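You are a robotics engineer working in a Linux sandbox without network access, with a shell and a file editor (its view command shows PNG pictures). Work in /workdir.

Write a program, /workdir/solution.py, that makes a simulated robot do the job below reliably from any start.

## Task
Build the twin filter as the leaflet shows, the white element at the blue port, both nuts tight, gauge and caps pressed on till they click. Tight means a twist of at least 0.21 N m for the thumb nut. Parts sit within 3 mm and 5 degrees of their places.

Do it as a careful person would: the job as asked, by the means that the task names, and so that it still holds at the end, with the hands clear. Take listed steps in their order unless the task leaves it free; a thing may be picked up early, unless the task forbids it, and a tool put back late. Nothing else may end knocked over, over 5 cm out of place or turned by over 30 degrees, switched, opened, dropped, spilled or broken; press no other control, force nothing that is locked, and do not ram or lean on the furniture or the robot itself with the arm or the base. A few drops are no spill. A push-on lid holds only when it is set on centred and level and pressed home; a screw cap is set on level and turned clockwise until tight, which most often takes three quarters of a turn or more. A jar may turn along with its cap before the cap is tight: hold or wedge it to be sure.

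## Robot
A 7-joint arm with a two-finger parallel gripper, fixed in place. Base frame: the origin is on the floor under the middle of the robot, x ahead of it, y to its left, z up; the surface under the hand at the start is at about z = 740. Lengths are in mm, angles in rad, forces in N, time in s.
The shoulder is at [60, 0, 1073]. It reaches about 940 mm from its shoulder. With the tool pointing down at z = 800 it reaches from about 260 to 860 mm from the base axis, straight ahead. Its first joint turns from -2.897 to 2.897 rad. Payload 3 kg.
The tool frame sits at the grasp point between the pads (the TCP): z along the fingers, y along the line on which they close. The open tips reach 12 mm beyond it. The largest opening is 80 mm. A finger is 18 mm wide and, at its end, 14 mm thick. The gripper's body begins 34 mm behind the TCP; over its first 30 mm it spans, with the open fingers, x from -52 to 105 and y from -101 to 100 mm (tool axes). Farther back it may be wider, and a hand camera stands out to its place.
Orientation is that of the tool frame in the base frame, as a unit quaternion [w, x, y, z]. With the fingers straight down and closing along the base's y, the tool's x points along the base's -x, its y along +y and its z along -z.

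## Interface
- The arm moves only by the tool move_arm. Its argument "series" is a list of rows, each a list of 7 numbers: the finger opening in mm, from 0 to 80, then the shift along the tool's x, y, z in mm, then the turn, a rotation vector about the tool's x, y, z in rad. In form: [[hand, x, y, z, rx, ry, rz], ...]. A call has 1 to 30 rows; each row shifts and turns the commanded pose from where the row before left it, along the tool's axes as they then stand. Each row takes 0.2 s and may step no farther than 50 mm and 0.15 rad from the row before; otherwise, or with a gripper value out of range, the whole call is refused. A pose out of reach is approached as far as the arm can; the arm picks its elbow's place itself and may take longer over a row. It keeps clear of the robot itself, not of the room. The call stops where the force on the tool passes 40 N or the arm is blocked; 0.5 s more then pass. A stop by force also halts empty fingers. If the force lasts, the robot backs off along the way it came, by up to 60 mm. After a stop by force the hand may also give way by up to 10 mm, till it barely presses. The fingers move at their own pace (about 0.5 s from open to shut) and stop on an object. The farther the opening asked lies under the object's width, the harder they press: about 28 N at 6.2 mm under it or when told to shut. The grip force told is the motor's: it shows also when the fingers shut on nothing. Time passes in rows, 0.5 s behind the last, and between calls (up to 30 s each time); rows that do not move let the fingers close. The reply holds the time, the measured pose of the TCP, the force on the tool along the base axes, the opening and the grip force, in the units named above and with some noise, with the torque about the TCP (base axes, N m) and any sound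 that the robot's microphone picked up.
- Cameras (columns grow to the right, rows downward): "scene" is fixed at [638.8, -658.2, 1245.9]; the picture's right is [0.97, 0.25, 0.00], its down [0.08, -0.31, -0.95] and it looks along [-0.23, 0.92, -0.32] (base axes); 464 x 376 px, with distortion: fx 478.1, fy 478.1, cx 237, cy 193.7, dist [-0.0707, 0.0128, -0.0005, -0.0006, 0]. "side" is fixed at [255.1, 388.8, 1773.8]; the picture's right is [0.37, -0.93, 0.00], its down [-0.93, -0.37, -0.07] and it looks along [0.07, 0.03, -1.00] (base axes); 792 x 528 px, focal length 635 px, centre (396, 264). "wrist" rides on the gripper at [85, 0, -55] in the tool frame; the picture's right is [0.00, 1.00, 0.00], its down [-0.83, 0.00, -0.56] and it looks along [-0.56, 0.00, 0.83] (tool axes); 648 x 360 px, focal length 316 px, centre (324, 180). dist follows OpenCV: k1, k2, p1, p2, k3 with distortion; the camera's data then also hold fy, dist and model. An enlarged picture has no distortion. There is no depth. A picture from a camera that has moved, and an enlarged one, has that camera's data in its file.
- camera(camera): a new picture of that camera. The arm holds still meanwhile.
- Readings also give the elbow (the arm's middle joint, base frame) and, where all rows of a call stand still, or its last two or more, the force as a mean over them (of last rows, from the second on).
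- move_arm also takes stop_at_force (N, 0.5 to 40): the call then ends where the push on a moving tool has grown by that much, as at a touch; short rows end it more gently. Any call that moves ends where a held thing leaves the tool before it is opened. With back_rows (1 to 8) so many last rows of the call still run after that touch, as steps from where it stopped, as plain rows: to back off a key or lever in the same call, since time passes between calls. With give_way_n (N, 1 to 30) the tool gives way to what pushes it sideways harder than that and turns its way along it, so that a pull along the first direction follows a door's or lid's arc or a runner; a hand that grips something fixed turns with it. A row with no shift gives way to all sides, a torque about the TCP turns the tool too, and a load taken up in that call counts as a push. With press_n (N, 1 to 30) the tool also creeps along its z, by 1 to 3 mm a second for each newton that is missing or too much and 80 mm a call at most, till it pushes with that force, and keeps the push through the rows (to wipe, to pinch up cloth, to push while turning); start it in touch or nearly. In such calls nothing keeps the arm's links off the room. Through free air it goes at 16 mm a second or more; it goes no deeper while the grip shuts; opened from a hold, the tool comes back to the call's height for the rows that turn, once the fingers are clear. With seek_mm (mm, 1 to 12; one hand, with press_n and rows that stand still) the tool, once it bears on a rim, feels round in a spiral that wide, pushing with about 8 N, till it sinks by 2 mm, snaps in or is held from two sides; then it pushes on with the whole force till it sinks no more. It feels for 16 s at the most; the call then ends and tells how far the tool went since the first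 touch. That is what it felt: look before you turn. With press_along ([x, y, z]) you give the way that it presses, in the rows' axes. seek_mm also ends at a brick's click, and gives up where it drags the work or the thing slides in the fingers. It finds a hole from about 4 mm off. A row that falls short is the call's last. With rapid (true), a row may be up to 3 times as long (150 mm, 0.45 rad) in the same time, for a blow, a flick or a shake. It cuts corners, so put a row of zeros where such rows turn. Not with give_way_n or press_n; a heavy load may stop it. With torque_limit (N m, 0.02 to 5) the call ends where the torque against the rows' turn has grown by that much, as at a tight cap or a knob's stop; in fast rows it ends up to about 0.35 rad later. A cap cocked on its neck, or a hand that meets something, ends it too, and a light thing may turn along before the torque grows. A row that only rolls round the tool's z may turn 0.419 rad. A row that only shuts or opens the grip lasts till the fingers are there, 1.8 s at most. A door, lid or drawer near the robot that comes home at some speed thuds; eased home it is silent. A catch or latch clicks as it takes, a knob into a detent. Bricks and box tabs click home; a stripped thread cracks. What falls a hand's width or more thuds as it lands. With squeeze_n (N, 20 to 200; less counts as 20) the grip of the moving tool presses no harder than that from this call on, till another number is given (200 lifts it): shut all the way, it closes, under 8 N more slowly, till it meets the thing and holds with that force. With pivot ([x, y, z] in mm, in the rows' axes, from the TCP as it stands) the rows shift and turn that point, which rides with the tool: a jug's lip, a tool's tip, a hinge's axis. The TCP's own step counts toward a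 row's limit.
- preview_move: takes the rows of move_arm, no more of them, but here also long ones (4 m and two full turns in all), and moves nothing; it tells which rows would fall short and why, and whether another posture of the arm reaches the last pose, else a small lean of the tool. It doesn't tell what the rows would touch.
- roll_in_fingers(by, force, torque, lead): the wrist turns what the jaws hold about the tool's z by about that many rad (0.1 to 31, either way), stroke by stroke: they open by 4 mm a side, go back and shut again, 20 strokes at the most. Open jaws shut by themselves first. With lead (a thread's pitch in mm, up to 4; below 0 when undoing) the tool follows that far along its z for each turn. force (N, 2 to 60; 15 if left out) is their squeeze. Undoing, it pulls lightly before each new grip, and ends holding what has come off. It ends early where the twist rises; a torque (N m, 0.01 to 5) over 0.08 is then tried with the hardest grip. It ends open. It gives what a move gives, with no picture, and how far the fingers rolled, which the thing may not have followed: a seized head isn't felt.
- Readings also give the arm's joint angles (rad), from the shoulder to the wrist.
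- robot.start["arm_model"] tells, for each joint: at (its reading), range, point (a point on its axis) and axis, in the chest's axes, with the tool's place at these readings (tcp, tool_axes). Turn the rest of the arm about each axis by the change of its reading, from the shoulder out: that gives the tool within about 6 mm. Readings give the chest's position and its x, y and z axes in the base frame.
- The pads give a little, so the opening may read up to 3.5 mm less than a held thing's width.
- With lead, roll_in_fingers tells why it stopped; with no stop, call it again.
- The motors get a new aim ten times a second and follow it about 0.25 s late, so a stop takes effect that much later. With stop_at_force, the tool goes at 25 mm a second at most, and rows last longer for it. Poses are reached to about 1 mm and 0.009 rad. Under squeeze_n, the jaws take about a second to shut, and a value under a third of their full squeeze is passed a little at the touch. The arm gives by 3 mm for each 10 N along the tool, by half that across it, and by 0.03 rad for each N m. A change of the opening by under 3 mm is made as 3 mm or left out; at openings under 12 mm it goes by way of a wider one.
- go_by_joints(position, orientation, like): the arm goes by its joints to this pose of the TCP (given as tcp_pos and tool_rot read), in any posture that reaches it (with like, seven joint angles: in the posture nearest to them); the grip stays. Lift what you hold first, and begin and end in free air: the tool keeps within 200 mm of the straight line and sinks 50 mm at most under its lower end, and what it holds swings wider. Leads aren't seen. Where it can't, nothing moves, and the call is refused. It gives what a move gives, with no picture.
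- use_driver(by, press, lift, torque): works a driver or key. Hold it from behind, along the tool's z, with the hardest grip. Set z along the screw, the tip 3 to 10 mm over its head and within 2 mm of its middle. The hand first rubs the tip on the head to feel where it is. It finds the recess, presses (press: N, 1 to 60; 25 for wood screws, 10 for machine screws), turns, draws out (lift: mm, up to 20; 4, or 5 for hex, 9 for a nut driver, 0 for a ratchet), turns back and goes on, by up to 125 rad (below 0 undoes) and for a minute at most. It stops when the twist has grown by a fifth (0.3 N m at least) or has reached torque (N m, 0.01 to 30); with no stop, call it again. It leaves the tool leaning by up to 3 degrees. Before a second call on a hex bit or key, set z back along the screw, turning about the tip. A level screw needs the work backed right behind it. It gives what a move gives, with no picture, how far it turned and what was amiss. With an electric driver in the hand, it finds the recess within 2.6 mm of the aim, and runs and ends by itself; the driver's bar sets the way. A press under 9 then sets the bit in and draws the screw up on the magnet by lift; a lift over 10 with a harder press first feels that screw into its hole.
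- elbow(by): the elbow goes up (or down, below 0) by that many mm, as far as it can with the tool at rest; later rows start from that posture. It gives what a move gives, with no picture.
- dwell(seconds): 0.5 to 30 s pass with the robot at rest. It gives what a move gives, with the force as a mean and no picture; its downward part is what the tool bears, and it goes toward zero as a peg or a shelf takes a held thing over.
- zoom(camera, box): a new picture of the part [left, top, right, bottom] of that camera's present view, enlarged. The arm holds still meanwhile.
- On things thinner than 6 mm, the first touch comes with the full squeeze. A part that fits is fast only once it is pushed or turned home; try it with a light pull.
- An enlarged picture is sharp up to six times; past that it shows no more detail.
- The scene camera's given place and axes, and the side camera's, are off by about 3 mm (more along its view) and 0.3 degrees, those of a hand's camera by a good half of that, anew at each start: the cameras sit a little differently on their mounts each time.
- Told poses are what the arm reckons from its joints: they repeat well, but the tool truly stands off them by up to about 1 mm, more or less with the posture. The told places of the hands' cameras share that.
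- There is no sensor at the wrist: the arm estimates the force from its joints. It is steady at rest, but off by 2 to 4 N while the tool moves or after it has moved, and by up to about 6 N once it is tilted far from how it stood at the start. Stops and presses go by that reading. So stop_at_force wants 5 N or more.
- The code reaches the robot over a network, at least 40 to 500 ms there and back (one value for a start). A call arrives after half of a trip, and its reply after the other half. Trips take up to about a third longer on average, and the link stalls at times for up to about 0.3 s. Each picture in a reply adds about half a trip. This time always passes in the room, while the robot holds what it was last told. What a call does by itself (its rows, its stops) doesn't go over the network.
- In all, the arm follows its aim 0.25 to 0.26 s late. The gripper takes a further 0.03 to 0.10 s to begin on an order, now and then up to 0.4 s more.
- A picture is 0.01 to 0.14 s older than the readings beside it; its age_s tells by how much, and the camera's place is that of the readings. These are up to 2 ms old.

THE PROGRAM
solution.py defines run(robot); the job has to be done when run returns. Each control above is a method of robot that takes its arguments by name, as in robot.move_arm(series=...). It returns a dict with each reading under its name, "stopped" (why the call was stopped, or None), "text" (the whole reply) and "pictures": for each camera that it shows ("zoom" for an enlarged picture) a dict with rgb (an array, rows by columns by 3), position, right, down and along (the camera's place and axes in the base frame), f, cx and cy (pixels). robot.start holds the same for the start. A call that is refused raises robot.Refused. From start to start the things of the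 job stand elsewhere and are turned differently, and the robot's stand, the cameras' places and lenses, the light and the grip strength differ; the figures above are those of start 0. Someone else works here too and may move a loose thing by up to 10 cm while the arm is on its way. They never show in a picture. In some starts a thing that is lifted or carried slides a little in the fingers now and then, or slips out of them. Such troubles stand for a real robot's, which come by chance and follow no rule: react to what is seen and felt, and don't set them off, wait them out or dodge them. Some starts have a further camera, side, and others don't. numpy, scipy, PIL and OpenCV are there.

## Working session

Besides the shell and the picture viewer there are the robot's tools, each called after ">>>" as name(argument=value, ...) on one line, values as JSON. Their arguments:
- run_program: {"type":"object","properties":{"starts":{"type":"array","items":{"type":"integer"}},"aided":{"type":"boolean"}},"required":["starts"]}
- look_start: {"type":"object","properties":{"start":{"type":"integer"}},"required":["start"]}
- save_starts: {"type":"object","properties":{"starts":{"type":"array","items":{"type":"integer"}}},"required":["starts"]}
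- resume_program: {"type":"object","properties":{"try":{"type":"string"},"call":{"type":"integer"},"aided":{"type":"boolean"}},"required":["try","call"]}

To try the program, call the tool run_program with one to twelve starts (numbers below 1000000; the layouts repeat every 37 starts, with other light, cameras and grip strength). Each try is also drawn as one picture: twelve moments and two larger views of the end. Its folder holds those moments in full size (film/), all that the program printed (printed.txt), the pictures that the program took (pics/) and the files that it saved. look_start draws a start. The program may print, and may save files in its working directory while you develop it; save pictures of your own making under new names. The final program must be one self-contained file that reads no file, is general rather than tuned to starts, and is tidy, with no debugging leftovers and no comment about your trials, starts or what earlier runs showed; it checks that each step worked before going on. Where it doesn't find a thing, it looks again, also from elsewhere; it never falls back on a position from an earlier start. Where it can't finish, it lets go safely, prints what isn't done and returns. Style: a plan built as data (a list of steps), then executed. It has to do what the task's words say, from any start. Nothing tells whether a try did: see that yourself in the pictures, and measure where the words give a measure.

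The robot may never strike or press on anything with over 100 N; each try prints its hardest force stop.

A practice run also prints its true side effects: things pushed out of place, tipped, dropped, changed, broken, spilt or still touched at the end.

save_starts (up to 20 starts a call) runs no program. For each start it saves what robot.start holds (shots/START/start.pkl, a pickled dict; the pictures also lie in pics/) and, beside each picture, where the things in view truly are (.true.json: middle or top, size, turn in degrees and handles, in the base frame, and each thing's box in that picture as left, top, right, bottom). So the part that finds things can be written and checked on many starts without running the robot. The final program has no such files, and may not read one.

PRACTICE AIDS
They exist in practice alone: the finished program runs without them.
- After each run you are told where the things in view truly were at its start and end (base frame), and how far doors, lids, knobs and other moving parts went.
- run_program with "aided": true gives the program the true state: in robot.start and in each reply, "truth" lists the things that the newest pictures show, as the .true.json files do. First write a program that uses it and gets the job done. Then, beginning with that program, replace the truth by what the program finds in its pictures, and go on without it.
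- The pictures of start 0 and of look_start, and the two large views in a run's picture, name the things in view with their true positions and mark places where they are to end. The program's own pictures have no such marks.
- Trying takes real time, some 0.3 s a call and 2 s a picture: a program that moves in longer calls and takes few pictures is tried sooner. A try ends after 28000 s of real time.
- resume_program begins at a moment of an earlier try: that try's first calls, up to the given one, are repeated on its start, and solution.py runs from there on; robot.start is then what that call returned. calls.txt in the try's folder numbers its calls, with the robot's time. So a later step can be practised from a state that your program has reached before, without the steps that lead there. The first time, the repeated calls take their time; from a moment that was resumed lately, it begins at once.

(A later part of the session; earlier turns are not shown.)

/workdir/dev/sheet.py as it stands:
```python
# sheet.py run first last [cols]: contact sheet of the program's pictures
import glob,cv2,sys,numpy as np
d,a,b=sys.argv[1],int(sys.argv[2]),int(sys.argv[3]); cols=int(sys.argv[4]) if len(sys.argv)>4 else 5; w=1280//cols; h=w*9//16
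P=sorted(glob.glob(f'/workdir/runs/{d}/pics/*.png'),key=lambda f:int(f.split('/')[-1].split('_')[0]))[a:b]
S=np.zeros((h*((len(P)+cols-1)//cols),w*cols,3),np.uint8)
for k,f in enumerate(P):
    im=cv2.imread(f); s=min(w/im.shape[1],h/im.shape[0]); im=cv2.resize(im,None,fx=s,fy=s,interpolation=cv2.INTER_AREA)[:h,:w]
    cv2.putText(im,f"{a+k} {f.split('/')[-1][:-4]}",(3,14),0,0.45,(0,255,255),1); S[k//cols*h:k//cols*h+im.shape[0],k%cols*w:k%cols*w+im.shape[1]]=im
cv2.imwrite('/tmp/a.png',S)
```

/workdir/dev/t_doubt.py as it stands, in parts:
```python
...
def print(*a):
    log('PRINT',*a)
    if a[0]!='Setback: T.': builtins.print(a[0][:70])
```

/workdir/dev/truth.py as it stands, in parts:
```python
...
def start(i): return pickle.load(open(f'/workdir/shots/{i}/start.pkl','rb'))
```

>>> run_program(starts=[7001,7002,7003,7004,7005,7006,7007,7008,7009,7010,7011,7012])

```text
start 7001: the program ran to its end; ended at 1091 s after 485 calls; force stops 1, the hardest at 40 N; side effects: none; picture: runs/047_start7001/film.png
truly, at the start (base frame, mm): filter manifold middle [387.0, -253.0, 802.0], turned -131.0 degrees; seal ring middle [530.0, -361.0, 755.0], turned -118.0 degrees; support core middle [660.0, -56.0, 767.0], turned -65.0 degrees; white filter element middle [155.0, -327.0, 767.0], turned 151.0 degrees; polished tube middle [753.0, -91.0, 775.0], turned -3.0 degrees; tube lid middle [560.0, -84.0, 748.0], turned -157.0 degrees; seal ring middle [493.0, -429.0, 755.0], turned -118.0 degrees; support core middle [465.0, -507.0, 767.0], turned 156.0 degrees; black filter element middle [467.0, 2.0, 767.0], turned 75.0 degrees; polished tube middle [265.0, -472.0, 775.0], turned 125.0 degrees; tube lid middle [95.0, -389.0, 748.0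], turned -49.0 degrees; thumb nut middle [634.0, -297.0, 749.0], turned 35.0 degrees; blue port cap middle [517.0, -261.0, 751.0], turned -35.0 degrees; thumb nut middle [293.0, -633.0, 749.0], turned 35.0 degrees; red port cap middle [364.0, -501.0, 751.0], turned 81.0 degrees; pressure gauge middle [217.0, -712.0, 756.0], turned -11.0 degrees
truly, at the end (base frame, mm): filter manifold middle [386.0, -253.0, 802.0], turned -130.0 degrees; seal ring middle [359.0, -302.0, 768.0], turned -102.0 degrees; support core middle [431.0, -219.0, 805.0], turned -89.0 degrees; white filter element middle [431.0, -219.0, 805.0], turned -169.0 degrees; polished tube middle [360.0, -302.0, 805.0], turned -39.0 degrees; tube lid middle [431.0, -218.0, 841.0], turned -176.0 degrees; seal ring middle [430.0, -218.0, 768.0], turned -107.0 degrees; support core middle [360.0, -302.0, 805.0], turned 173.0 degrees; black filter element middle [360.0, -301.0, 805.0], turned 26.0 degrees; polished tube middle [431.0, -218.0, 805.0], turned 161.0 degrees; tube lid middle [360.0, -302.0, 841.0], turned -7.0 degrees; thumb nut middle [360.0, -302.0, 857.0], turned -128.0 degrees; blue port cap middle [472.0, -171.0, 782.0], turned -39.0 degrees; thumb nut middle [431.0, -219.0, 857.0], turned -6.0 degrees; red port cap middle [319.0, -350.0, 782.0], turned 6.0 degrees; pressure gauge middle [363.0, -233.0, 788.0], turned 137.0 degrees
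Setback: the white element has moved.
Setback: the arm didn't get through (stopped in row 4: the held thing left the tool; the commanded pose is now the measured one).
Setback: the arm didn't get through (stopped in row 6: the held thing left the tool; the commanded pose is now the measured one).

start 7002: the program ran to its end; ended at 936 s after 383 calls; force stops 0; side effects: none; picture: runs/047_start7002/film.png
truly, at the start (base frame, mm): filter manifold middle [326.0, 439.0, 802.0], turned 140.0 degrees; seal ring middle [415.0, 587.0, 755.0], turned -48.0 degrees; support core middle [37.0, 597.0, 767.0], turned -140.0 degrees; white filter element middle [473.0, 246.0, 767.0], turned -18.0 degrees; polished tube middle [175.0, 753.0, 775.0], turned -156.0 degrees; tube lid middle [212.0, 368.0, 748.0], turned -123.0 degrees; seal ring middle [467.0, 529.0, 755.0], turned -48.0 degrees; support core middle [643.0, 211.0, 767.0], turned -27.0 degrees; black filter element middle [120.0, 550.0, 767.0], turned 54.0 degrees; polished tube middle [491.0, 89.0, 775.0], turned -128.0 degrees; tube lid middle [356.0, 196.0, 748.0], turned 56.0 degrees; thumb nut middle [353.0, 687.0, 749.0], turned 73.0 degrees; blue port cap middle [214.0, 618.0, 751.0], turned 99.0 degrees; thumb nut middle [507.0, 352.0, 749.0], turned -136.0 degrees; red port cap middle [580.0, 462.0, 751.0], turned -171.0 degrees; pressure gauge middle [655.0, 322.0, 756.0], turned 121.0 degrees
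truly, at the end (base frame, mm): filter manifold middle [325.0, 437.0, 802.0], turned 140.0 degrees; seal ring middle [274.0, 462.0, 768.0], turned -37.0 degrees; white filter element middle [360.0, 392.0, 805.0], turned 3.0 degrees; polished tube middle [360.0, 393.0, 805.0], turned 176.0 degrees; tube lid middle [275.0, 462.0, 841.0], turned -128.0 degrees; seal ring middle [360.0, 392.0, 768.0], turned -77.0 degrees; support core middle [361.0, 392.0, 805.0], turned -10.0 degrees; black filter element middle [275.0, 463.0, 805.0], turned 35.0 degrees; polished tube middle [275.0, 462.0, 805.0], turned -75.0 degrees; tube lid middle [361.0, 393.0, 841.0], turned 76.0 degrees; thumb nut middle [360.0, 392.0, 857.0], turned -2.0 degrees; blue port cap middle [408.0, 352.0, 782.0], turned 107.0 degrees; thumb nut middle [275.0, 462.0, 857.0], turned -170.0 degrees; red port cap middle [227.0, 503.0, 782.0], turned -22.0 degrees; pressure gauge middle [344.0, 460.0, 788.0], turned 89.0 degrees; seal rest middle [446.0, 554.0, 746.0], turned -48.0 degrees

start 7003: the program ran to its end; ended at 1013 s after 389 calls; force stops 0; side effects: none; picture: runs/047_start7003/film.png
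truly, at the start (base frame, mm): filter manifold middle [326.0, 372.0, 802.0], turned -53.0 degrees; seal ring middle [376.0, 501.0, 755.0], turned -41.0 degrees; support core middle [145.0, 373.0, 767.0], turned 166.0 degrees; white filter element middle [477.0, 193.0, 767.0], turned 105.0 degrees; polished tube middle [83.0, 710.0, 775.0], turned 130.0 degrees; tube lid middle [8.0, 577.0, 748.0], turned 155.0 degrees; seal ring middle [435.0, 449.0, 755.0], turned -41.0 degrees; support core middle [578.0, 171.0, 767.0], turned 17.0 degrees; black filter element middle [170.0, 614.0, 767.0], turned -115.0 degrees; polished tube middle [702.0, 112.0, 775.0], turned 153.0 degrees; tube lid middle [594.0, 353.0, 748.0], turned 83.0 degrees; thumb nut middle [370.0, 668.0, 749.0], turned -139.0 degrees; blue port cap middle [332.0, 591.0, 751.0], turned -111.0 degrees; thumb nut middle [544.0, 223.0, 749.0], turned 130.0 degrees; red port cap middle [509.0, 493.0, 751.0], turned 32.0 degrees; pressure gauge middle [713.0, 289.0, 756.0], turned 126.0 degrees
truly, at the end (base frame, mm): filter manifold middle [326.0, 372.0, 802.0], turned -53.0 degrees; seal ring middle [368.0, 335.0, 768.0], turned -27.0 degrees; support core middle [368.0, 336.0, 805.0], turned 132.0 degrees; white filter element middle [302.0, 423.0, 805.0], turned 141.0 degrees; polished tube middle [368.0, 336.0, 805.0], turned 89.0 degrees; tube lid middle [302.0, 424.0, 841.0], turned 119.0 degrees; seal ring middle [302.0, 423.0, 768.0], turned -31.0 degrees; support core middle [303.0, 423.0, 805.0], turned 56.0 degrees; black filter element middle [369.0, 337.0, 805.0], turned -129.0 degrees; polished tube middle [303.0, 424.0, 805.0], turned -171.0 degrees; tube lid middle [368.0, 336.0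, 841.0], turned 95.0 degrees; thumb nut middle [302.0, 423.0, 857.0], turned 159.0 degrees; blue port cap middle [265.0, 474.0, 782.0], turned -159.0 degrees; thumb nut middle [368.0, 335.0, 857.0], turned 86.0 degrees; red port cap middle [406.0, 285.0, 782.0], turned -61.0 degrees; pressure gauge middle [302.0, 354.0, 788.0], turned -178.0 degrees
Setback: the black element has moved.

start 7004: the program ran to its end; ended at 955 s after 382 calls; force stops 0; side effects: none; picture: runs/047_start7004/film.png
truly, at the start (base frame, mm): filter manifold middle [466.0, -41.0, 802.0], turned -90.0 degrees; seal ring middle [650.0, -35.0, 755.0], turned -84.0 degrees; support core middle [419.0, 150.0, 767.0], turned 27.0 degrees; white filter element middle [365.0, -173.0, 767.0], turned 133.0 degrees; polished tube middle [378.0, 276.0, 775.0], turned 8.0 degrees; tube lid middle [675.0, 174.0, 748.0], turned 143.0 degrees; seal ring middle [658.0, -113.0, 755.0], turned -84.0 degrees; support core middle [546.0, 0.0, 767.0], turned -119.0 degrees; black filter element middle [482.0, 161.0, 767.0], turned 164.0 degrees; polished tube middle [678.0, -309.0, 775.0], turned -179.0 degrees; tube lid middle [304.0, 34.0, 748.0], turned -104.0 degrees; thumb nut middle [484.0, 267.0, 749.0], turned -100.0 degrees; blue port cap middle [575.0, 51.0, 751.0], turned -159.0 degrees; thumb nut middle [588.0, -278.0, 749.0], turned 157.0 degrees; red port cap middle [582.0, -117.0, 751.0], turned -102.0 degrees; pressure gauge middle [481.0, -353.0, 756.0], turned -78.0 degrees
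truly, at the end (base frame, mm): filter manifold middle [464.0, -42.0, 802.0], turned -90.0 degrees; seal ring middle [476.0, -97.0, 768.0], turned -117.0 degrees; support core middle [477.0, -97.0, 805.0], turned -11.0 degrees; white filter element middle [477.0, 14.0, 805.0], turned 166.0 degrees; polished tube middle [476.0, -96.0, 805.0], turned -45.0 degrees; tube lid middle [476.0, 13.0, 841.0], turned 130.0 degrees; seal ring middle [476.0, 13.0, 768.0], turned -61.0 degrees; support core middle [477.0, 13.0, 805.0], turned -119.0 degrees; black filter element middle [477.0, -96.0, 805.0], turned 132.0 degrees; polished tube middle [477.0, 13.0, 805.0], turned -164.0 degrees; tube lid middle [476.0, -97.0, 841.0], turned -126.0 degrees; thumb nut middle [476.0, -97.0, 857.0], turned 150.0 degrees; blue port cap middle [476.0, 76.0, 782.0], turned -7.0 degrees; thumb nut middle [476.0, 13.0, 857.0], turned 133.0 degrees; red port cap middle [476.0, -160.0, 782.0], turned 85.0 degrees; pressure gauge middle [434.0, -42.0, 788.0], turned -99.0 degrees

start 7005: the program ran to its end; ended at 1062 s after 456 calls; force stops 0; side effects: none; picture: runs/047_start7005/film.png
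truly, at the start (base frame, mm): filter manifold middle [354.0, 451.0, 802.0], turned 102.0 degrees; seal ring middle [477.0, 630.0, 755.0], turned -59.0 degrees; support core middle [141.0, 516.0, 767.0], turned -162.0 degrees; white filter element middle [515.0, 345.0, 767.0], turned 147.0 degrees; polished tube middle [38.0, 684.0, 775.0], turned 79.0 degrees; tube lid middle [96.0, 801.0, 748.0], turned -81.0 degrees; seal ring middle [518.0, 563.0, 755.0], turned -59.0 degrees; support core middle [479.0, 207.0, 767.0], turned -75.0 degrees; black filter element middle [265.0, 626.0, 767.0], turned 45.0 degrees; polished tube middle [623.0, 353.0, 775.0], turned 76.0 degrees; tube lid middle [603.0, 190.0, 748.0], turned 162.0 degrees; thumb nut middle [213.0, 777.0, 749.0], turned 99.0 degrees; blue port cap middle [354.0, 749.0, 751.0], turned -28.0 degrees; thumb nut middle [645.0, 274.0, 749.0], turned 42.0 degrees; red port cap middle [661.0, 497.0, 751.0], turned 108.0 degrees; pressure gauge middle [786.0, 354.0, 756.0], turned 87.0 degrees
truly, at the end (base frame, mm): filter manifold middle [353.0, 451.0, 802.0], turned 102.0 degrees; seal ring middle [329.0, 501.0, 768.0], turned -57.0 degrees; support core middle [353.0, 395.0, 805.0], turned 170.0 degrees; white filter element middle [353.0, 396.0, 805.0], turned 163.0 degrees; polished tube middle [352.0, 395.0, 805.0], turned 36.0 degrees; tube lid middle [330.0, 501.0, 841.0], turned 176.0 degrees; seal ring middle [352.0, 394.0, 768.0], turned -49.0 degrees; support core middle [330.0, 502.0, 805.0], turned -40.0 degrees; black filter element middle [331.0, 503.0, 805.0], turned 29.0 degrees; polished tube middle [330.0, 501.0, 805.0], turned 54.0 degrees; tube lid middle [352.0, 395.0, 841.0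], turned -174.0 degrees; thumb nut middle [330.0, 502.0, 857.0], turned 20.0 degrees; blue port cap middle [365.0, 333.0, 782.0], turned 104.0 degrees; thumb nut middle [352.0, 394.0, 857.0], turned 8.0 degrees; red port cap middle [317.0, 564.0, 782.0], turned -68.0 degrees; pressure gauge middle [382.0, 457.0, 788.0], turned 42.0 degrees
Setback: the lid has moved.
Setback: the arm didn't get through (stopped in row 4: the held thing left the tool; the commanded pose is now the measured one).

start 7006: the program ran to its end; ended at 1030 s after 457 calls; force stops 0; side effects: none; picture: runs/047_start7006/film.png
truly, at the start (base frame, mm): filter manifold middle [376.0, 481.0, 802.0], turned 136.0 degrees; seal ring middle [515.0, 623.0, 755.0], turned -61.0 degrees; support core middle [369.0, 807.0, 767.0], turned 175.0 degrees; white filter element middle [575.0, 378.0, 767.0], turned 86.0 degrees; polished tube middle [159.0, 829.0, 775.0], turned 98.0 degrees; tube lid middle [203.0, 596.0, 748.0], turned 13.0 degrees; seal ring middle [553.0, 554.0, 755.0], turned -61.0 degrees; support core middle [543.0, 446.0, 767.0], turned -73.0 degrees; black filter element middle [281.0, 759.0, 767.0], turned -29.0 degrees; polished tube middle [518.0, 285.0, 775.0], turned -60.0 degrees; tube lid middle [708.0, 165.0, 748.0], turned -63.0 degrees; thumb nut middle [332.0, 681.0, 749.0], turned -92.0 degrees; blue port cap middle [417.0, 712.0, 751.0], turned -69.0 degrees; thumb nut middle [657.0, 487.0, 749.0], turned -51.0 degrees; red port cap middle [616.0, 445.0, 751.0], turned 131.0 degrees; pressure gauge middle [682.0, 359.0, 756.0], turned 161.0 degrees
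truly, at the end (base frame, mm): filter manifold middle [375.0, 480.0, 802.0], turned 137.0 degrees; seal ring middle [327.0, 509.0, 768.0], turned -37.0 degrees; support core middle [327.0, 510.0, 805.0], turned 138.0 degrees; white filter element middle [408.0, 435.0, 805.0], turned 102.0 degrees; polished tube middle [327.0, 510.0, 805.0], turned 78.0 degrees; tube lid middle [406.0, 434.0, 841.0], turned -9.0 degrees; seal ring middle [407.0, 434.0, 768.0], turned -73.0 degrees; support core middle [407.0, 435.0, 805.0], turned -85.0 degrees; black filter element middle [328.0, 511.0, 805.0], turned -41.0 degrees; polished tube middle [407.0, 434.0, 805.0], turned -40.0 degrees; tube lid middle [327.0, 510.0, 841.0], turned -18.0 degrees; thumb nut middle [407.0, 434.0, 857.0], turned -153.0 degrees; blue port cap middle [453.0, 391.0, 782.0], turned 115.0 degrees; thumb nut middle [327.0, 509.0, 857.0], turned 174.0 degrees; red port cap middle [281.0, 553.0, 782.0], turned -116.0 degrees; pressure gauge middle [396.0, 502.0, 788.0], turned -178.0 degrees
Setback: the arm didn't get through (stopped in row 15: the held thing left the tool; the commanded pose is now the measured one).

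start 7007: the program ran to its end; ended at 986 s after 423 calls; force stops 0; side effects: none; picture: runs/047_start7007/film.png
truly, at the start (base frame, mm): filter manifold middle [425.0, 414.0, 802.0], turned 137.0 degrees; seal ring middle [496.0, 525.0, 755.0], turned -26.0 degrees; support core middle [265.0, 446.0, 767.0], turned 26.0 degrees; white filter element middle [577.0, 213.0, 767.0], turned -100.0 degrees; polished tube middle [120.0, 696.0, 775.0], turned -95.0 degrees; tube lid middle [435.0, 625.0, 748.0], turned -169.0 degrees; seal ring middle [566.0, 491.0, 755.0], turned -26.0 degrees; support core middle [700.0, 299.0, 767.0], turned -126.0 degrees; black filter element middle [250.0, 507.0, 767.0], turned -37.0 degrees; polished tube middle [817.0, 242.0, 775.0], turned -41.0 degrees; tube lid middle [662.0, 118.0, 748.0], turned -118.0 degrees; thumb nut middle [345.0, 681.0, 749.0], turned -91.0 degrees; blue port cap middle [564.0, 621.0, 751.0], turned 119.0 degrees; thumb nut middle [651.0, 534.0, 749.0], turned 70.0 degrees; red port cap middle [652.0, 379.0, 751.0], turned 173.0 degrees; pressure gauge middle [860.0, 386.0, 756.0], turned 52.0 degrees
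truly, at the end (base frame, mm): filter manifold middle [425.0, 413.0, 802.0], turned 137.0 degrees; seal ring middle [376.0, 442.0, 768.0], turned -19.0 degrees; support core middle [457.0, 367.0, 805.0], turned -13.0 degrees; white filter element middle [457.0, 367.0, 805.0], turned -80.0 degrees; polished tube middle [377.0, 442.0, 805.0], turned -123.0 degrees; tube lid middle [457.0, 367.0, 841.0], turned 175.0 degrees; seal ring middle [456.0, 367.0, 768.0], turned -18.0 degrees; support core middle [376.0, 442.0, 805.0], turned -110.0 degrees; black filter element middle [376.0, 442.0, 805.0], turned -57.0 degrees; polished tube middle [457.0, 367.0, 805.0], turned -21.0 degrees; tube lid middle [377.0, 442.0, 841.0], turned -74.0 degrees; thumb nut middle [456.0, 367.0, 857.0], turned -178.0 degrees; blue port cap middle [502.0, 324.0, 782.0], turned -77.0 degrees; thumb nut middle [376.0, 442.0, 857.0], turned -11.0 degrees; red port cap middle [330.0, 485.0, 782.0], turned -77.0 degrees; pressure gauge middle [445.0, 435.0, 788.0], turned -4.0 degrees
Setback: the tube has moved.

start 7008: the program ran to its end; ended at 850 s after 360 calls; force stops 0; side effects: none; picture: runs/047_start7008/film.png
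truly, at the start (base frame, mm): filter manifold middle [368.0, 421.0, 802.0], turned 153.0 degrees; seal ring middle [454.0, 603.0, 755.0], turned -30.0 degrees; support core middle [248.0, 317.0, 767.0], turned 74.0 degrees; white filter element middle [566.0, 269.0, 767.0], turned 132.0 degrees; polished tube middle [88.0, 736.0, 775.0], turned 95.0 degrees; tube lid middle [134.0, 521.0, 748.0], turned -9.0 degrees; seal ring middle [522.0, 564.0, 755.0], turned -30.0 degrees; support core middle [442.0, 200.0, 767.0], turned 35.0 degrees; black filter element middle [195.0, 588.0, 767.0], turned -25.0 degrees; polished tube middle [625.0, 342.0, 775.0], turned 25.0 degrees; tube lid middle [497.0, 146.0, 748.0], turned -163.0 degrees; thumb nut middle [227.0, 701.0, 749.0], turned 139.0 degrees; blue port cap middle [292.0, 649.0, 751.0], turned -169.0 degrees; thumb nut middle [719.0, 410.0, 749.0], turned -172.0 degrees; red port cap middle [602.0, 450.0, 751.0], turned 108.0 degrees; pressure gauge middle [728.0, 320.0, 756.0], turned -31.0 degrees
truly, at the end (base frame, mm): filter manifold middle [367.0, 421.0, 802.0], turned 153.0 degrees; seal ring middle [313.0, 434.0, 768.0], turned -22.0 degrees; support core middle [313.0, 435.0, 805.0], turned 69.0 degrees; white filter element middle [411.0, 385.0, 805.0], turned 152.0 degrees; polished tube middle [312.0, 435.0, 805.0], turned 66.0 degrees; tube lid middle [411.0, 385.0, 841.0], turned -41.0 degrees; seal ring middle [411.0, 385.0, 768.0], turned -58.0 degrees; support core middle [412.0, 385.0, 805.0], turned 43.0 degrees; black filter element middle [312.0, 435.0, 805.0], turned -45.0 degrees; polished tube middle [410.0, 385.0, 805.0], turned 41.0 degrees; tube lid middle [313.0, 435.0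, 841.0], turned -123.0 degrees; thumb nut middle [411.0, 385.0, 857.0], turned 32.0 degrees; blue port cap middle [467.0, 357.0, 782.0], turned 38.0 degrees; thumb nut middle [313.0, 435.0, 857.0], turned 155.0 degrees; red port cap middle [257.0, 463.0, 782.0], turned -69.0 degrees; pressure gauge middle [381.0, 447.0, 788.0], turned -171.0 degrees

start 7009: the program ran to its end; ended at 900 s after 404 calls; force stops 0; side effects: none; picture: runs/047_start7009/film.png
truly, at the start (base frame, mm): filter manifold middle [357.0, 440.0, 802.0], turned 157.0 degrees; seal ring middle [549.0, 501.0, 755.0], turned -43.0 degrees; support core middle [386.0, 645.0, 767.0], turned -49.0 degrees; white filter element middle [559.0, 356.0, 767.0], turned -114.0 degrees; polished tube middle [149.0, 806.0, 775.0], turned -102.0 degrees; tube lid middle [380.0, 769.0, 748.0], turned 2.0 degrees; seal ring middle [606.0, 448.0, 755.0], turned -43.0 degrees; support core middle [615.0, 568.0, 767.0], turned -101.0 degrees; black filter element middle [206.0, 614.0, 767.0], turned -34.0 degrees; polished tube middle [513.0, 228.0, 775.0], turned -67.0 degrees; tube lid middle [702.0, 195.0, 748.0], turned -19.0 degrees; thumb nut middle [434.0, 570.0, 749.0], turned 50.0 degrees; blue port cap middle [479.0, 657.0, 751.0], turned -177.0 degrees; thumb nut middle [665.0, 368.0, 749.0], turned 97.0 degrees; red port cap middle [725.0, 452.0, 751.0], turned 53.0 degrees; pressure gauge middle [774.0, 358.0, 756.0], turned 97.0 degrees
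truly, at the end (base frame, mm): filter manifold middle [356.0, 439.0, 802.0], turned 157.0 degrees; seal ring middle [301.0, 449.0, 768.0], turned -22.0 degrees; support core middle [402.0, 408.0, 805.0], turned -62.0 degrees; white filter element middle [403.0, 408.0, 805.0], turned -98.0 degrees; polished tube middle [301.0, 449.0, 805.0], turned -123.0 degrees; tube lid middle [300.0, 450.0, 841.0], turned -3.0 degrees; seal ring middle [402.0, 407.0, 768.0], turned -55.0 degrees; support core middle [301.0, 450.0, 805.0], turned -86.0 degrees; black filter element middle [301.0, 451.0, 805.0], turned -51.0 degrees; polished tube middle [402.0, 407.0, 805.0], turned -45.0 degrees; tube lid middle [402.0, 407.0, 841.0], turned 12.0 degrees; thumb nut middle [402.0, 407.0, 857.0], turned -31.0 degrees; blue port cap middle [460.0, 382.0, 782.0], turned 24.0 degrees; thumb nut middle [301.0, 450.0, 857.0], turned 70.0 degrees; red port cap middle [243.0, 474.0, 782.0], turned 100.0 degrees; pressure gauge middle [368.0, 467.0, 788.0], turned 121.0 degrees

start 7010: the program ran to its end; ended at 866 s after 380 calls; force stops 0; side effects: none; picture: runs/047_start7010/film.png
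truly, at the start (base frame, mm): filter manifold middle [299.0, 419.0, 802.0], turned 127.0 degrees; seal ring middle [377.0, 637.0, 755.0], turned -46.0 degrees; support core middle [212.0, 733.0, 767.0], turned 116.0 degrees; white filter element middle [477.0, 278.0, 767.0], turned -10.0 degrees; polished tube middle [136.0, 724.0, 775.0], turned -137.0 degrees; tube lid middle [170.0, 617.0, 748.0], turned -168.0 degrees; seal ring middle [432.0, 582.0, 755.0], turned -46.0 degrees; support core middle [486.0, 407.0, 767.0], turned -134.0 degrees; black filter element middle [89.0, 579.0, 767.0], turned 96.0 degrees; polished tube middle [539.0, 143.0, 775.0], turned -52.0 degrees; tube lid middle [409.0, 205.0, 748.0], turned 78.0 degrees; thumb nut middle [284.0, 687.0, 749.0], turned -154.0 degrees; blue port cap middle [340.0, 532.0, 751.0], turned -48.0 degrees; thumb nut middle [608.0, 413.0, 749.0], turned 79.0 degrees; red port cap middle [575.0, 347.0, 751.0], turned -18.0 degrees; pressure gauge middle [567.0, 220.0, 756.0], turned -150.0 degrees
truly, at the end (base frame, mm): filter manifold middle [298.0, 419.0, 802.0], turned 127.0 degrees; seal ring middle [256.0, 456.0, 768.0], turned -48.0 degrees; support core middle [256.0, 456.0, 805.0], turned 105.0 degrees; white filter element middle [323.0, 368.0, 805.0], turned 9.0 degrees; polished tube middle [255.0, 455.0, 805.0], turned -154.0 degrees; tube lid middle [321.0, 368.0, 841.0], turned 168.0 degrees; seal ring middle [321.0, 367.0, 768.0], turned -26.0 degrees; support core middle [322.0, 368.0, 805.0], turned -122.0 degrees; black filter element middle [256.0, 456.0, 805.0], turned 75.0 degrees; polished tube middle [322.0, 368.0, 805.0], turned -16.0 degrees; tube lid middle [255.0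, 456.0, 841.0], turned 116.0 degrees; thumb nut middle [322.0, 368.0, 857.0], turned 132.0 degrees; blue port cap middle [360.0, 317.0, 782.0], turned 88.0 degrees; thumb nut middle [256.0, 456.0, 857.0], turned 40.0 degrees; red port cap middle [218.0, 506.0, 782.0], turned 105.0 degrees; pressure gauge middle [322.0, 437.0, 788.0], turned -47.0 degrees

start 7011: the program ran to its end; ended at 954 s after 383 calls; force stops 0; side effects: none; picture: runs/047_start7011/film.png
truly, at the start (base frame, mm): filter manifold middle [351.0, 396.0, 802.0], turned -42.0 degrees; seal ring middle [447.0, 502.0, 755.0], turned -43.0 degrees; support core middle [128.0, 425.0, 767.0], turned -84.0 degrees; white filter element middle [455.0, 129.0, 767.0], turned -51.0 degrees; polished tube middle [6.0, 574.0, 775.0], turned 158.0 degrees; tube lid middle [297.0, 764.0, 748.0], turned -29.0 degrees; seal ring middle [504.0, 449.0, 755.0], turned -43.0 degrees; support core middle [556.0, 372.0, 767.0], turned -39.0 degrees; black filter element middle [136.0, 525.0, 767.0], turned -116.0 degrees; polished tube middle [669.0, 140.0, 775.0], turned -54.0 degrees; tube lid middle [233.0, 354.0, 748.0], turned -112.0 degrees; thumb nut middle [250.0, 621.0, 749.0], turned 80.0 degrees; blue port cap middle [370.0, 526.0, 751.0], turned 43.0 degrees; thumb nut middle [582.0, 284.0, 749.0], turned -153.0 degrees; red port cap middle [616.0, 236.0, 751.0], turned 178.0 degrees; pressure gauge middle [695.0, 322.0, 756.0], turned -73.0 degrees
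truly, at the end (base frame, mm): filter manifold middle [351.0, 395.0, 802.0], turned -42.0 degrees; seal ring middle [319.0, 440.0, 768.0], turned -107.0 degrees; support core middle [399.0, 367.0, 805.0], turned -117.0 degrees; white filter element middle [317.0, 440.0, 805.0], turned -11.0 degrees; polished tube middle [319.0, 441.0, 805.0], turned 120.0 degrees; tube lid middle [319.0, 441.0, 841.0], turned -40.0 degrees; seal ring middle [400.0, 367.0, 768.0], turned -143.0 degrees; support core middle [317.0, 440.0, 805.0], turned -16.0 degrees; black filter element middle [399.0, 368.0, 805.0], turned -152.0 degrees; polished tube middle [400.0, 368.0, 805.0], turned -18.0 degrees; tube lid middle [399.0, 367.0, 841.0], turned -128.0 degrees; thumb nut middle [318.0, 441.0, 857.0], turned -6.0 degrees; blue port cap middle [271.0, 483.0, 782.0], turned 111.0 degrees; thumb nut middle [400.0, 367.0, 857.0], turned 163.0 degrees; red port cap middle [447.0, 325.0, 782.0], turned 46.0 degrees; pressure gauge middle [331.0, 373.0, 788.0], turned -49.0 degrees

start 7012: the program ran to its end; ended at 942 s after 365 calls; force stops 1, the hardest at 40 N; side effects: none; picture: runs/047_start7012/film.png
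truly, at the start (base frame, mm): filter manifold middle [300.0, 392.0, 802.0], turned 105.0 degrees; seal ring middle [406.0, 533.0, 755.0], turned -30.0 degrees; support core middle [284.0, 617.0, 767.0], turned 46.0 degrees; white filter element middle [509.0, 236.0, 767.0], turned -153.0 degrees; polished tube middle [65.0, 772.0, 775.0], turned -136.0 degrees; tube lid middle [3.0, 581.0, 748.0], turned 7.0 degrees; seal ring middle [473.0, 494.0, 755.0], turned -30.0 degrees; support core middle [539.0, 98.0, 767.0], turned -114.0 degrees; black filter element middle [139.0, 594.0, 767.0], turned 41.0 degrees; polished tube middle [440.0, 178.0, 775.0], turned 60.0 degrees; tube lid middle [625.0, 138.0, 748.0], turned -68.0 degrees; thumb nut middle [225.0, 667.0, 749.0], turned 39.0 degrees; blue port cap middle [379.0, 639.0, 751.0], turned 151.0 degrees; thumb nut middle [555.0, 379.0, 749.0], turned 126.0 degrees; red port cap middle [508.0, 337.0, 751.0], turned -74.0 degrees; pressure gauge middle [649.0, 323.0, 756.0], turned 78.0 degrees
truly, at the end (base frame, mm): filter manifold middle [299.0, 391.0, 802.0], turned 105.0 degrees; seal ring middle [274.0, 441.0, 768.0], turned -21.0 degrees; support core middle [273.0, 441.0, 805.0], turned 41.0 degrees; white filter element middle [302.0, 334.0, 805.0], turned -125.0 degrees; polished tube middle [301.0, 335.0, 805.0], turned -177.0 degrees; tube lid middle [274.0, 441.0, 841.0], turned -27.0 degrees; seal ring middle [302.0, 334.0, 768.0], turned -17.0 degrees; support core middle [302.0, 334.0, 805.0], turned -74.0 degrees; black filter element middle [273.0, 441.0, 805.0], turned 21.0 degrees; polished tube middle [274.0, 441.0, 805.0], turned 83.0 degrees; tube lid middle [302.0, 334.0, 841.0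], turned -28.0 degrees; thumb nut middle [274.0, 441.0, 857.0], turned -30.0 degrees; blue port cap middle [317.0, 274.0, 782.0], turned 26.0 degrees; thumb nut middle [302.0, 335.0, 857.0], turned 83.0 degrees; red port cap middle [258.0, 502.0, 782.0], turned 107.0 degrees; pressure gauge middle [328.0, 399.0, 788.0], turned -130.0 degrees
```

```bash
cd /workdir; python - <<'E'
import re
for s in (7001,7012):
    L=[l.split() for l in open(f'runs/047_start{s}/calls.txt') if l.strip()]
    seq=''.join(l[3][0] for l in L)
    # a grasp is zoom, move, zoom, descend, close, zoom, travel, zoom, zoom; one more move there is a second close
    print(s,[(m.start()+1,m.group()) for m in re.finditer('(?<=zmz)m{2,4}(?=zmzz)',seq)])
E
python dev/sheet.py 047_start7002 44 80 6; cmp solution.py dev/main.py && cmp solution.py runs/047_start7012/solution.py && echo same
```

```text
7001 [(44, 'mmm'), (69, 'mmm'), (94, 'mm'), (113, 'mm'), (165, 'mm'), (185, 'mm'), (205, 'mm'), (225, 'mm'), (245, 'mm'), (311, 'mm'), (380, 'mm'), (403, 'mm'), (426, 'mm'), (446, 'mm'), (467, 'mm')]
7012 [(42, 'mmm'), (67, 'mmm'), (101, 'mm'), (120, 'mm'), (139, 'mm'), (159, 'mm'), (179, 'mm'), (199, 'mm'), (219, 'mm'), (239, 'mm'), (259, 'mm'), (282, 'mm'), (305, 'mm'), (325, 'mm')]
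same
```

View /tmp/a.png

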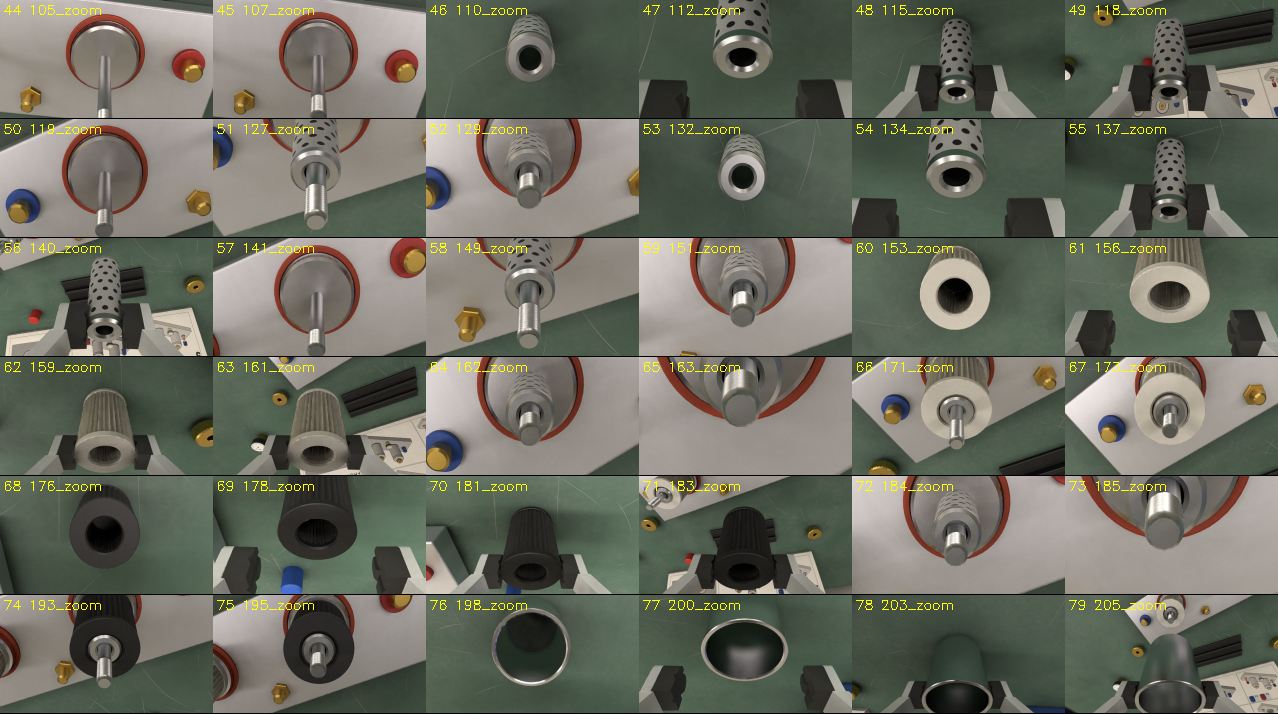

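```bash
cd /workdir; grep -H "tool passed" runs/0[234]*/log.txt | cut -c1-200 | head; awk '{d=$2-p; p=$2; if ($1>=255) printf "%s%s:%.1f ", substr($4,1,1), $1, d}' runs/047_start7012/calls.txt
```

```text
runs/024_start5/log.txt:  81.1    #51 move {'stop_at_force': 9} [552.6 212.  792.3] F [-1.4, -0.2, 1.8] gap 4.5 stopped in row 14: the force on the tool passed it 
runs/027_start48/log.txt: 200.7    #148 move {'stop_at_force': 9} [475.9  13.1 832.2] F [0.5, 0.4, -0.7] gap 41.0 stopped in row 13: the force on the tool passed it 
runs/027_start54/log.txt: 626.0    #286 roll {'by': 31, 'lead': 1.25, 'torque': 0.35} [255.1 455.8 865.3] F [-1.2, -3.1, 1.7] gap 29.3 the force on the tool passed its limit at 40 N (the readings are 
m255:5.3 z256:0.3 m257:2.2 z258:0.4 m259:2.2 m260:1.5 z261:0.3 m262:4.6 z263:0.3 z264:0.7 z265:0.5 m266:1.6 m267:1.1 m268:2.0 r269:62.6 r270:61.7 r271:46.9 m272:1.5 m273:1.3 m274:1.0 z275:0.4 m276:1.4 z277:0.3 m278:5.4 z279:0.3 m280:2.3 z281:0.3 m282:2.2 m283:1.4 z284:0.3 m285:4.6 z286:0.4 z287:0.6 z288:0.8 m289:1.6 m290:1.0 m291:2.2 r292:63.1 r293:62.0 r294:45.1 m295:1.5 m296:1.2 m297:1.3 z298:0.4 m299:1.4 z300:0.3 m301:5.5 z302:0.3 m303:2.1 z304:0.3 m305:2.0 m306:1.5 z307:0.4 m308:7.2 z309:0.3 z310:0.6 m311:2.4 m312:1.5 m313:2.1 m314:1.3 m315:1.5 m316:1.6 m317:1.1 z318:0.3 m319:1.2 z320:0.3 m321:4.0 z322:0.3 m323:2.3 z324:0.3 m325:2.0 m326:1.5 z327:0.3 m328:7.1 z329:0.3 z330:0.7 m331:2.2 m332:1.4 m333:1.9 m334:2.5 m335:1.9 m336:1.9 m337:1.0 m338:1.2 z339:0.3 m340:2.0 z341:0.4 m342:3.8 z343:0.3 m344:2.3 z345:0.3 m346:2.1 m347:1.4 z348:0.4 m349:7.6 m350:1.0 z351:0.4 z352:0.6 m353:2.3 m354:1.3 m355:2.7 m356:2.4 m357:1.8 m358:1.8 m359:1.1 m360:1.3 z361:0.3 m362:1.5 z363:0.4 m364:1.9 m365:1.3 
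```

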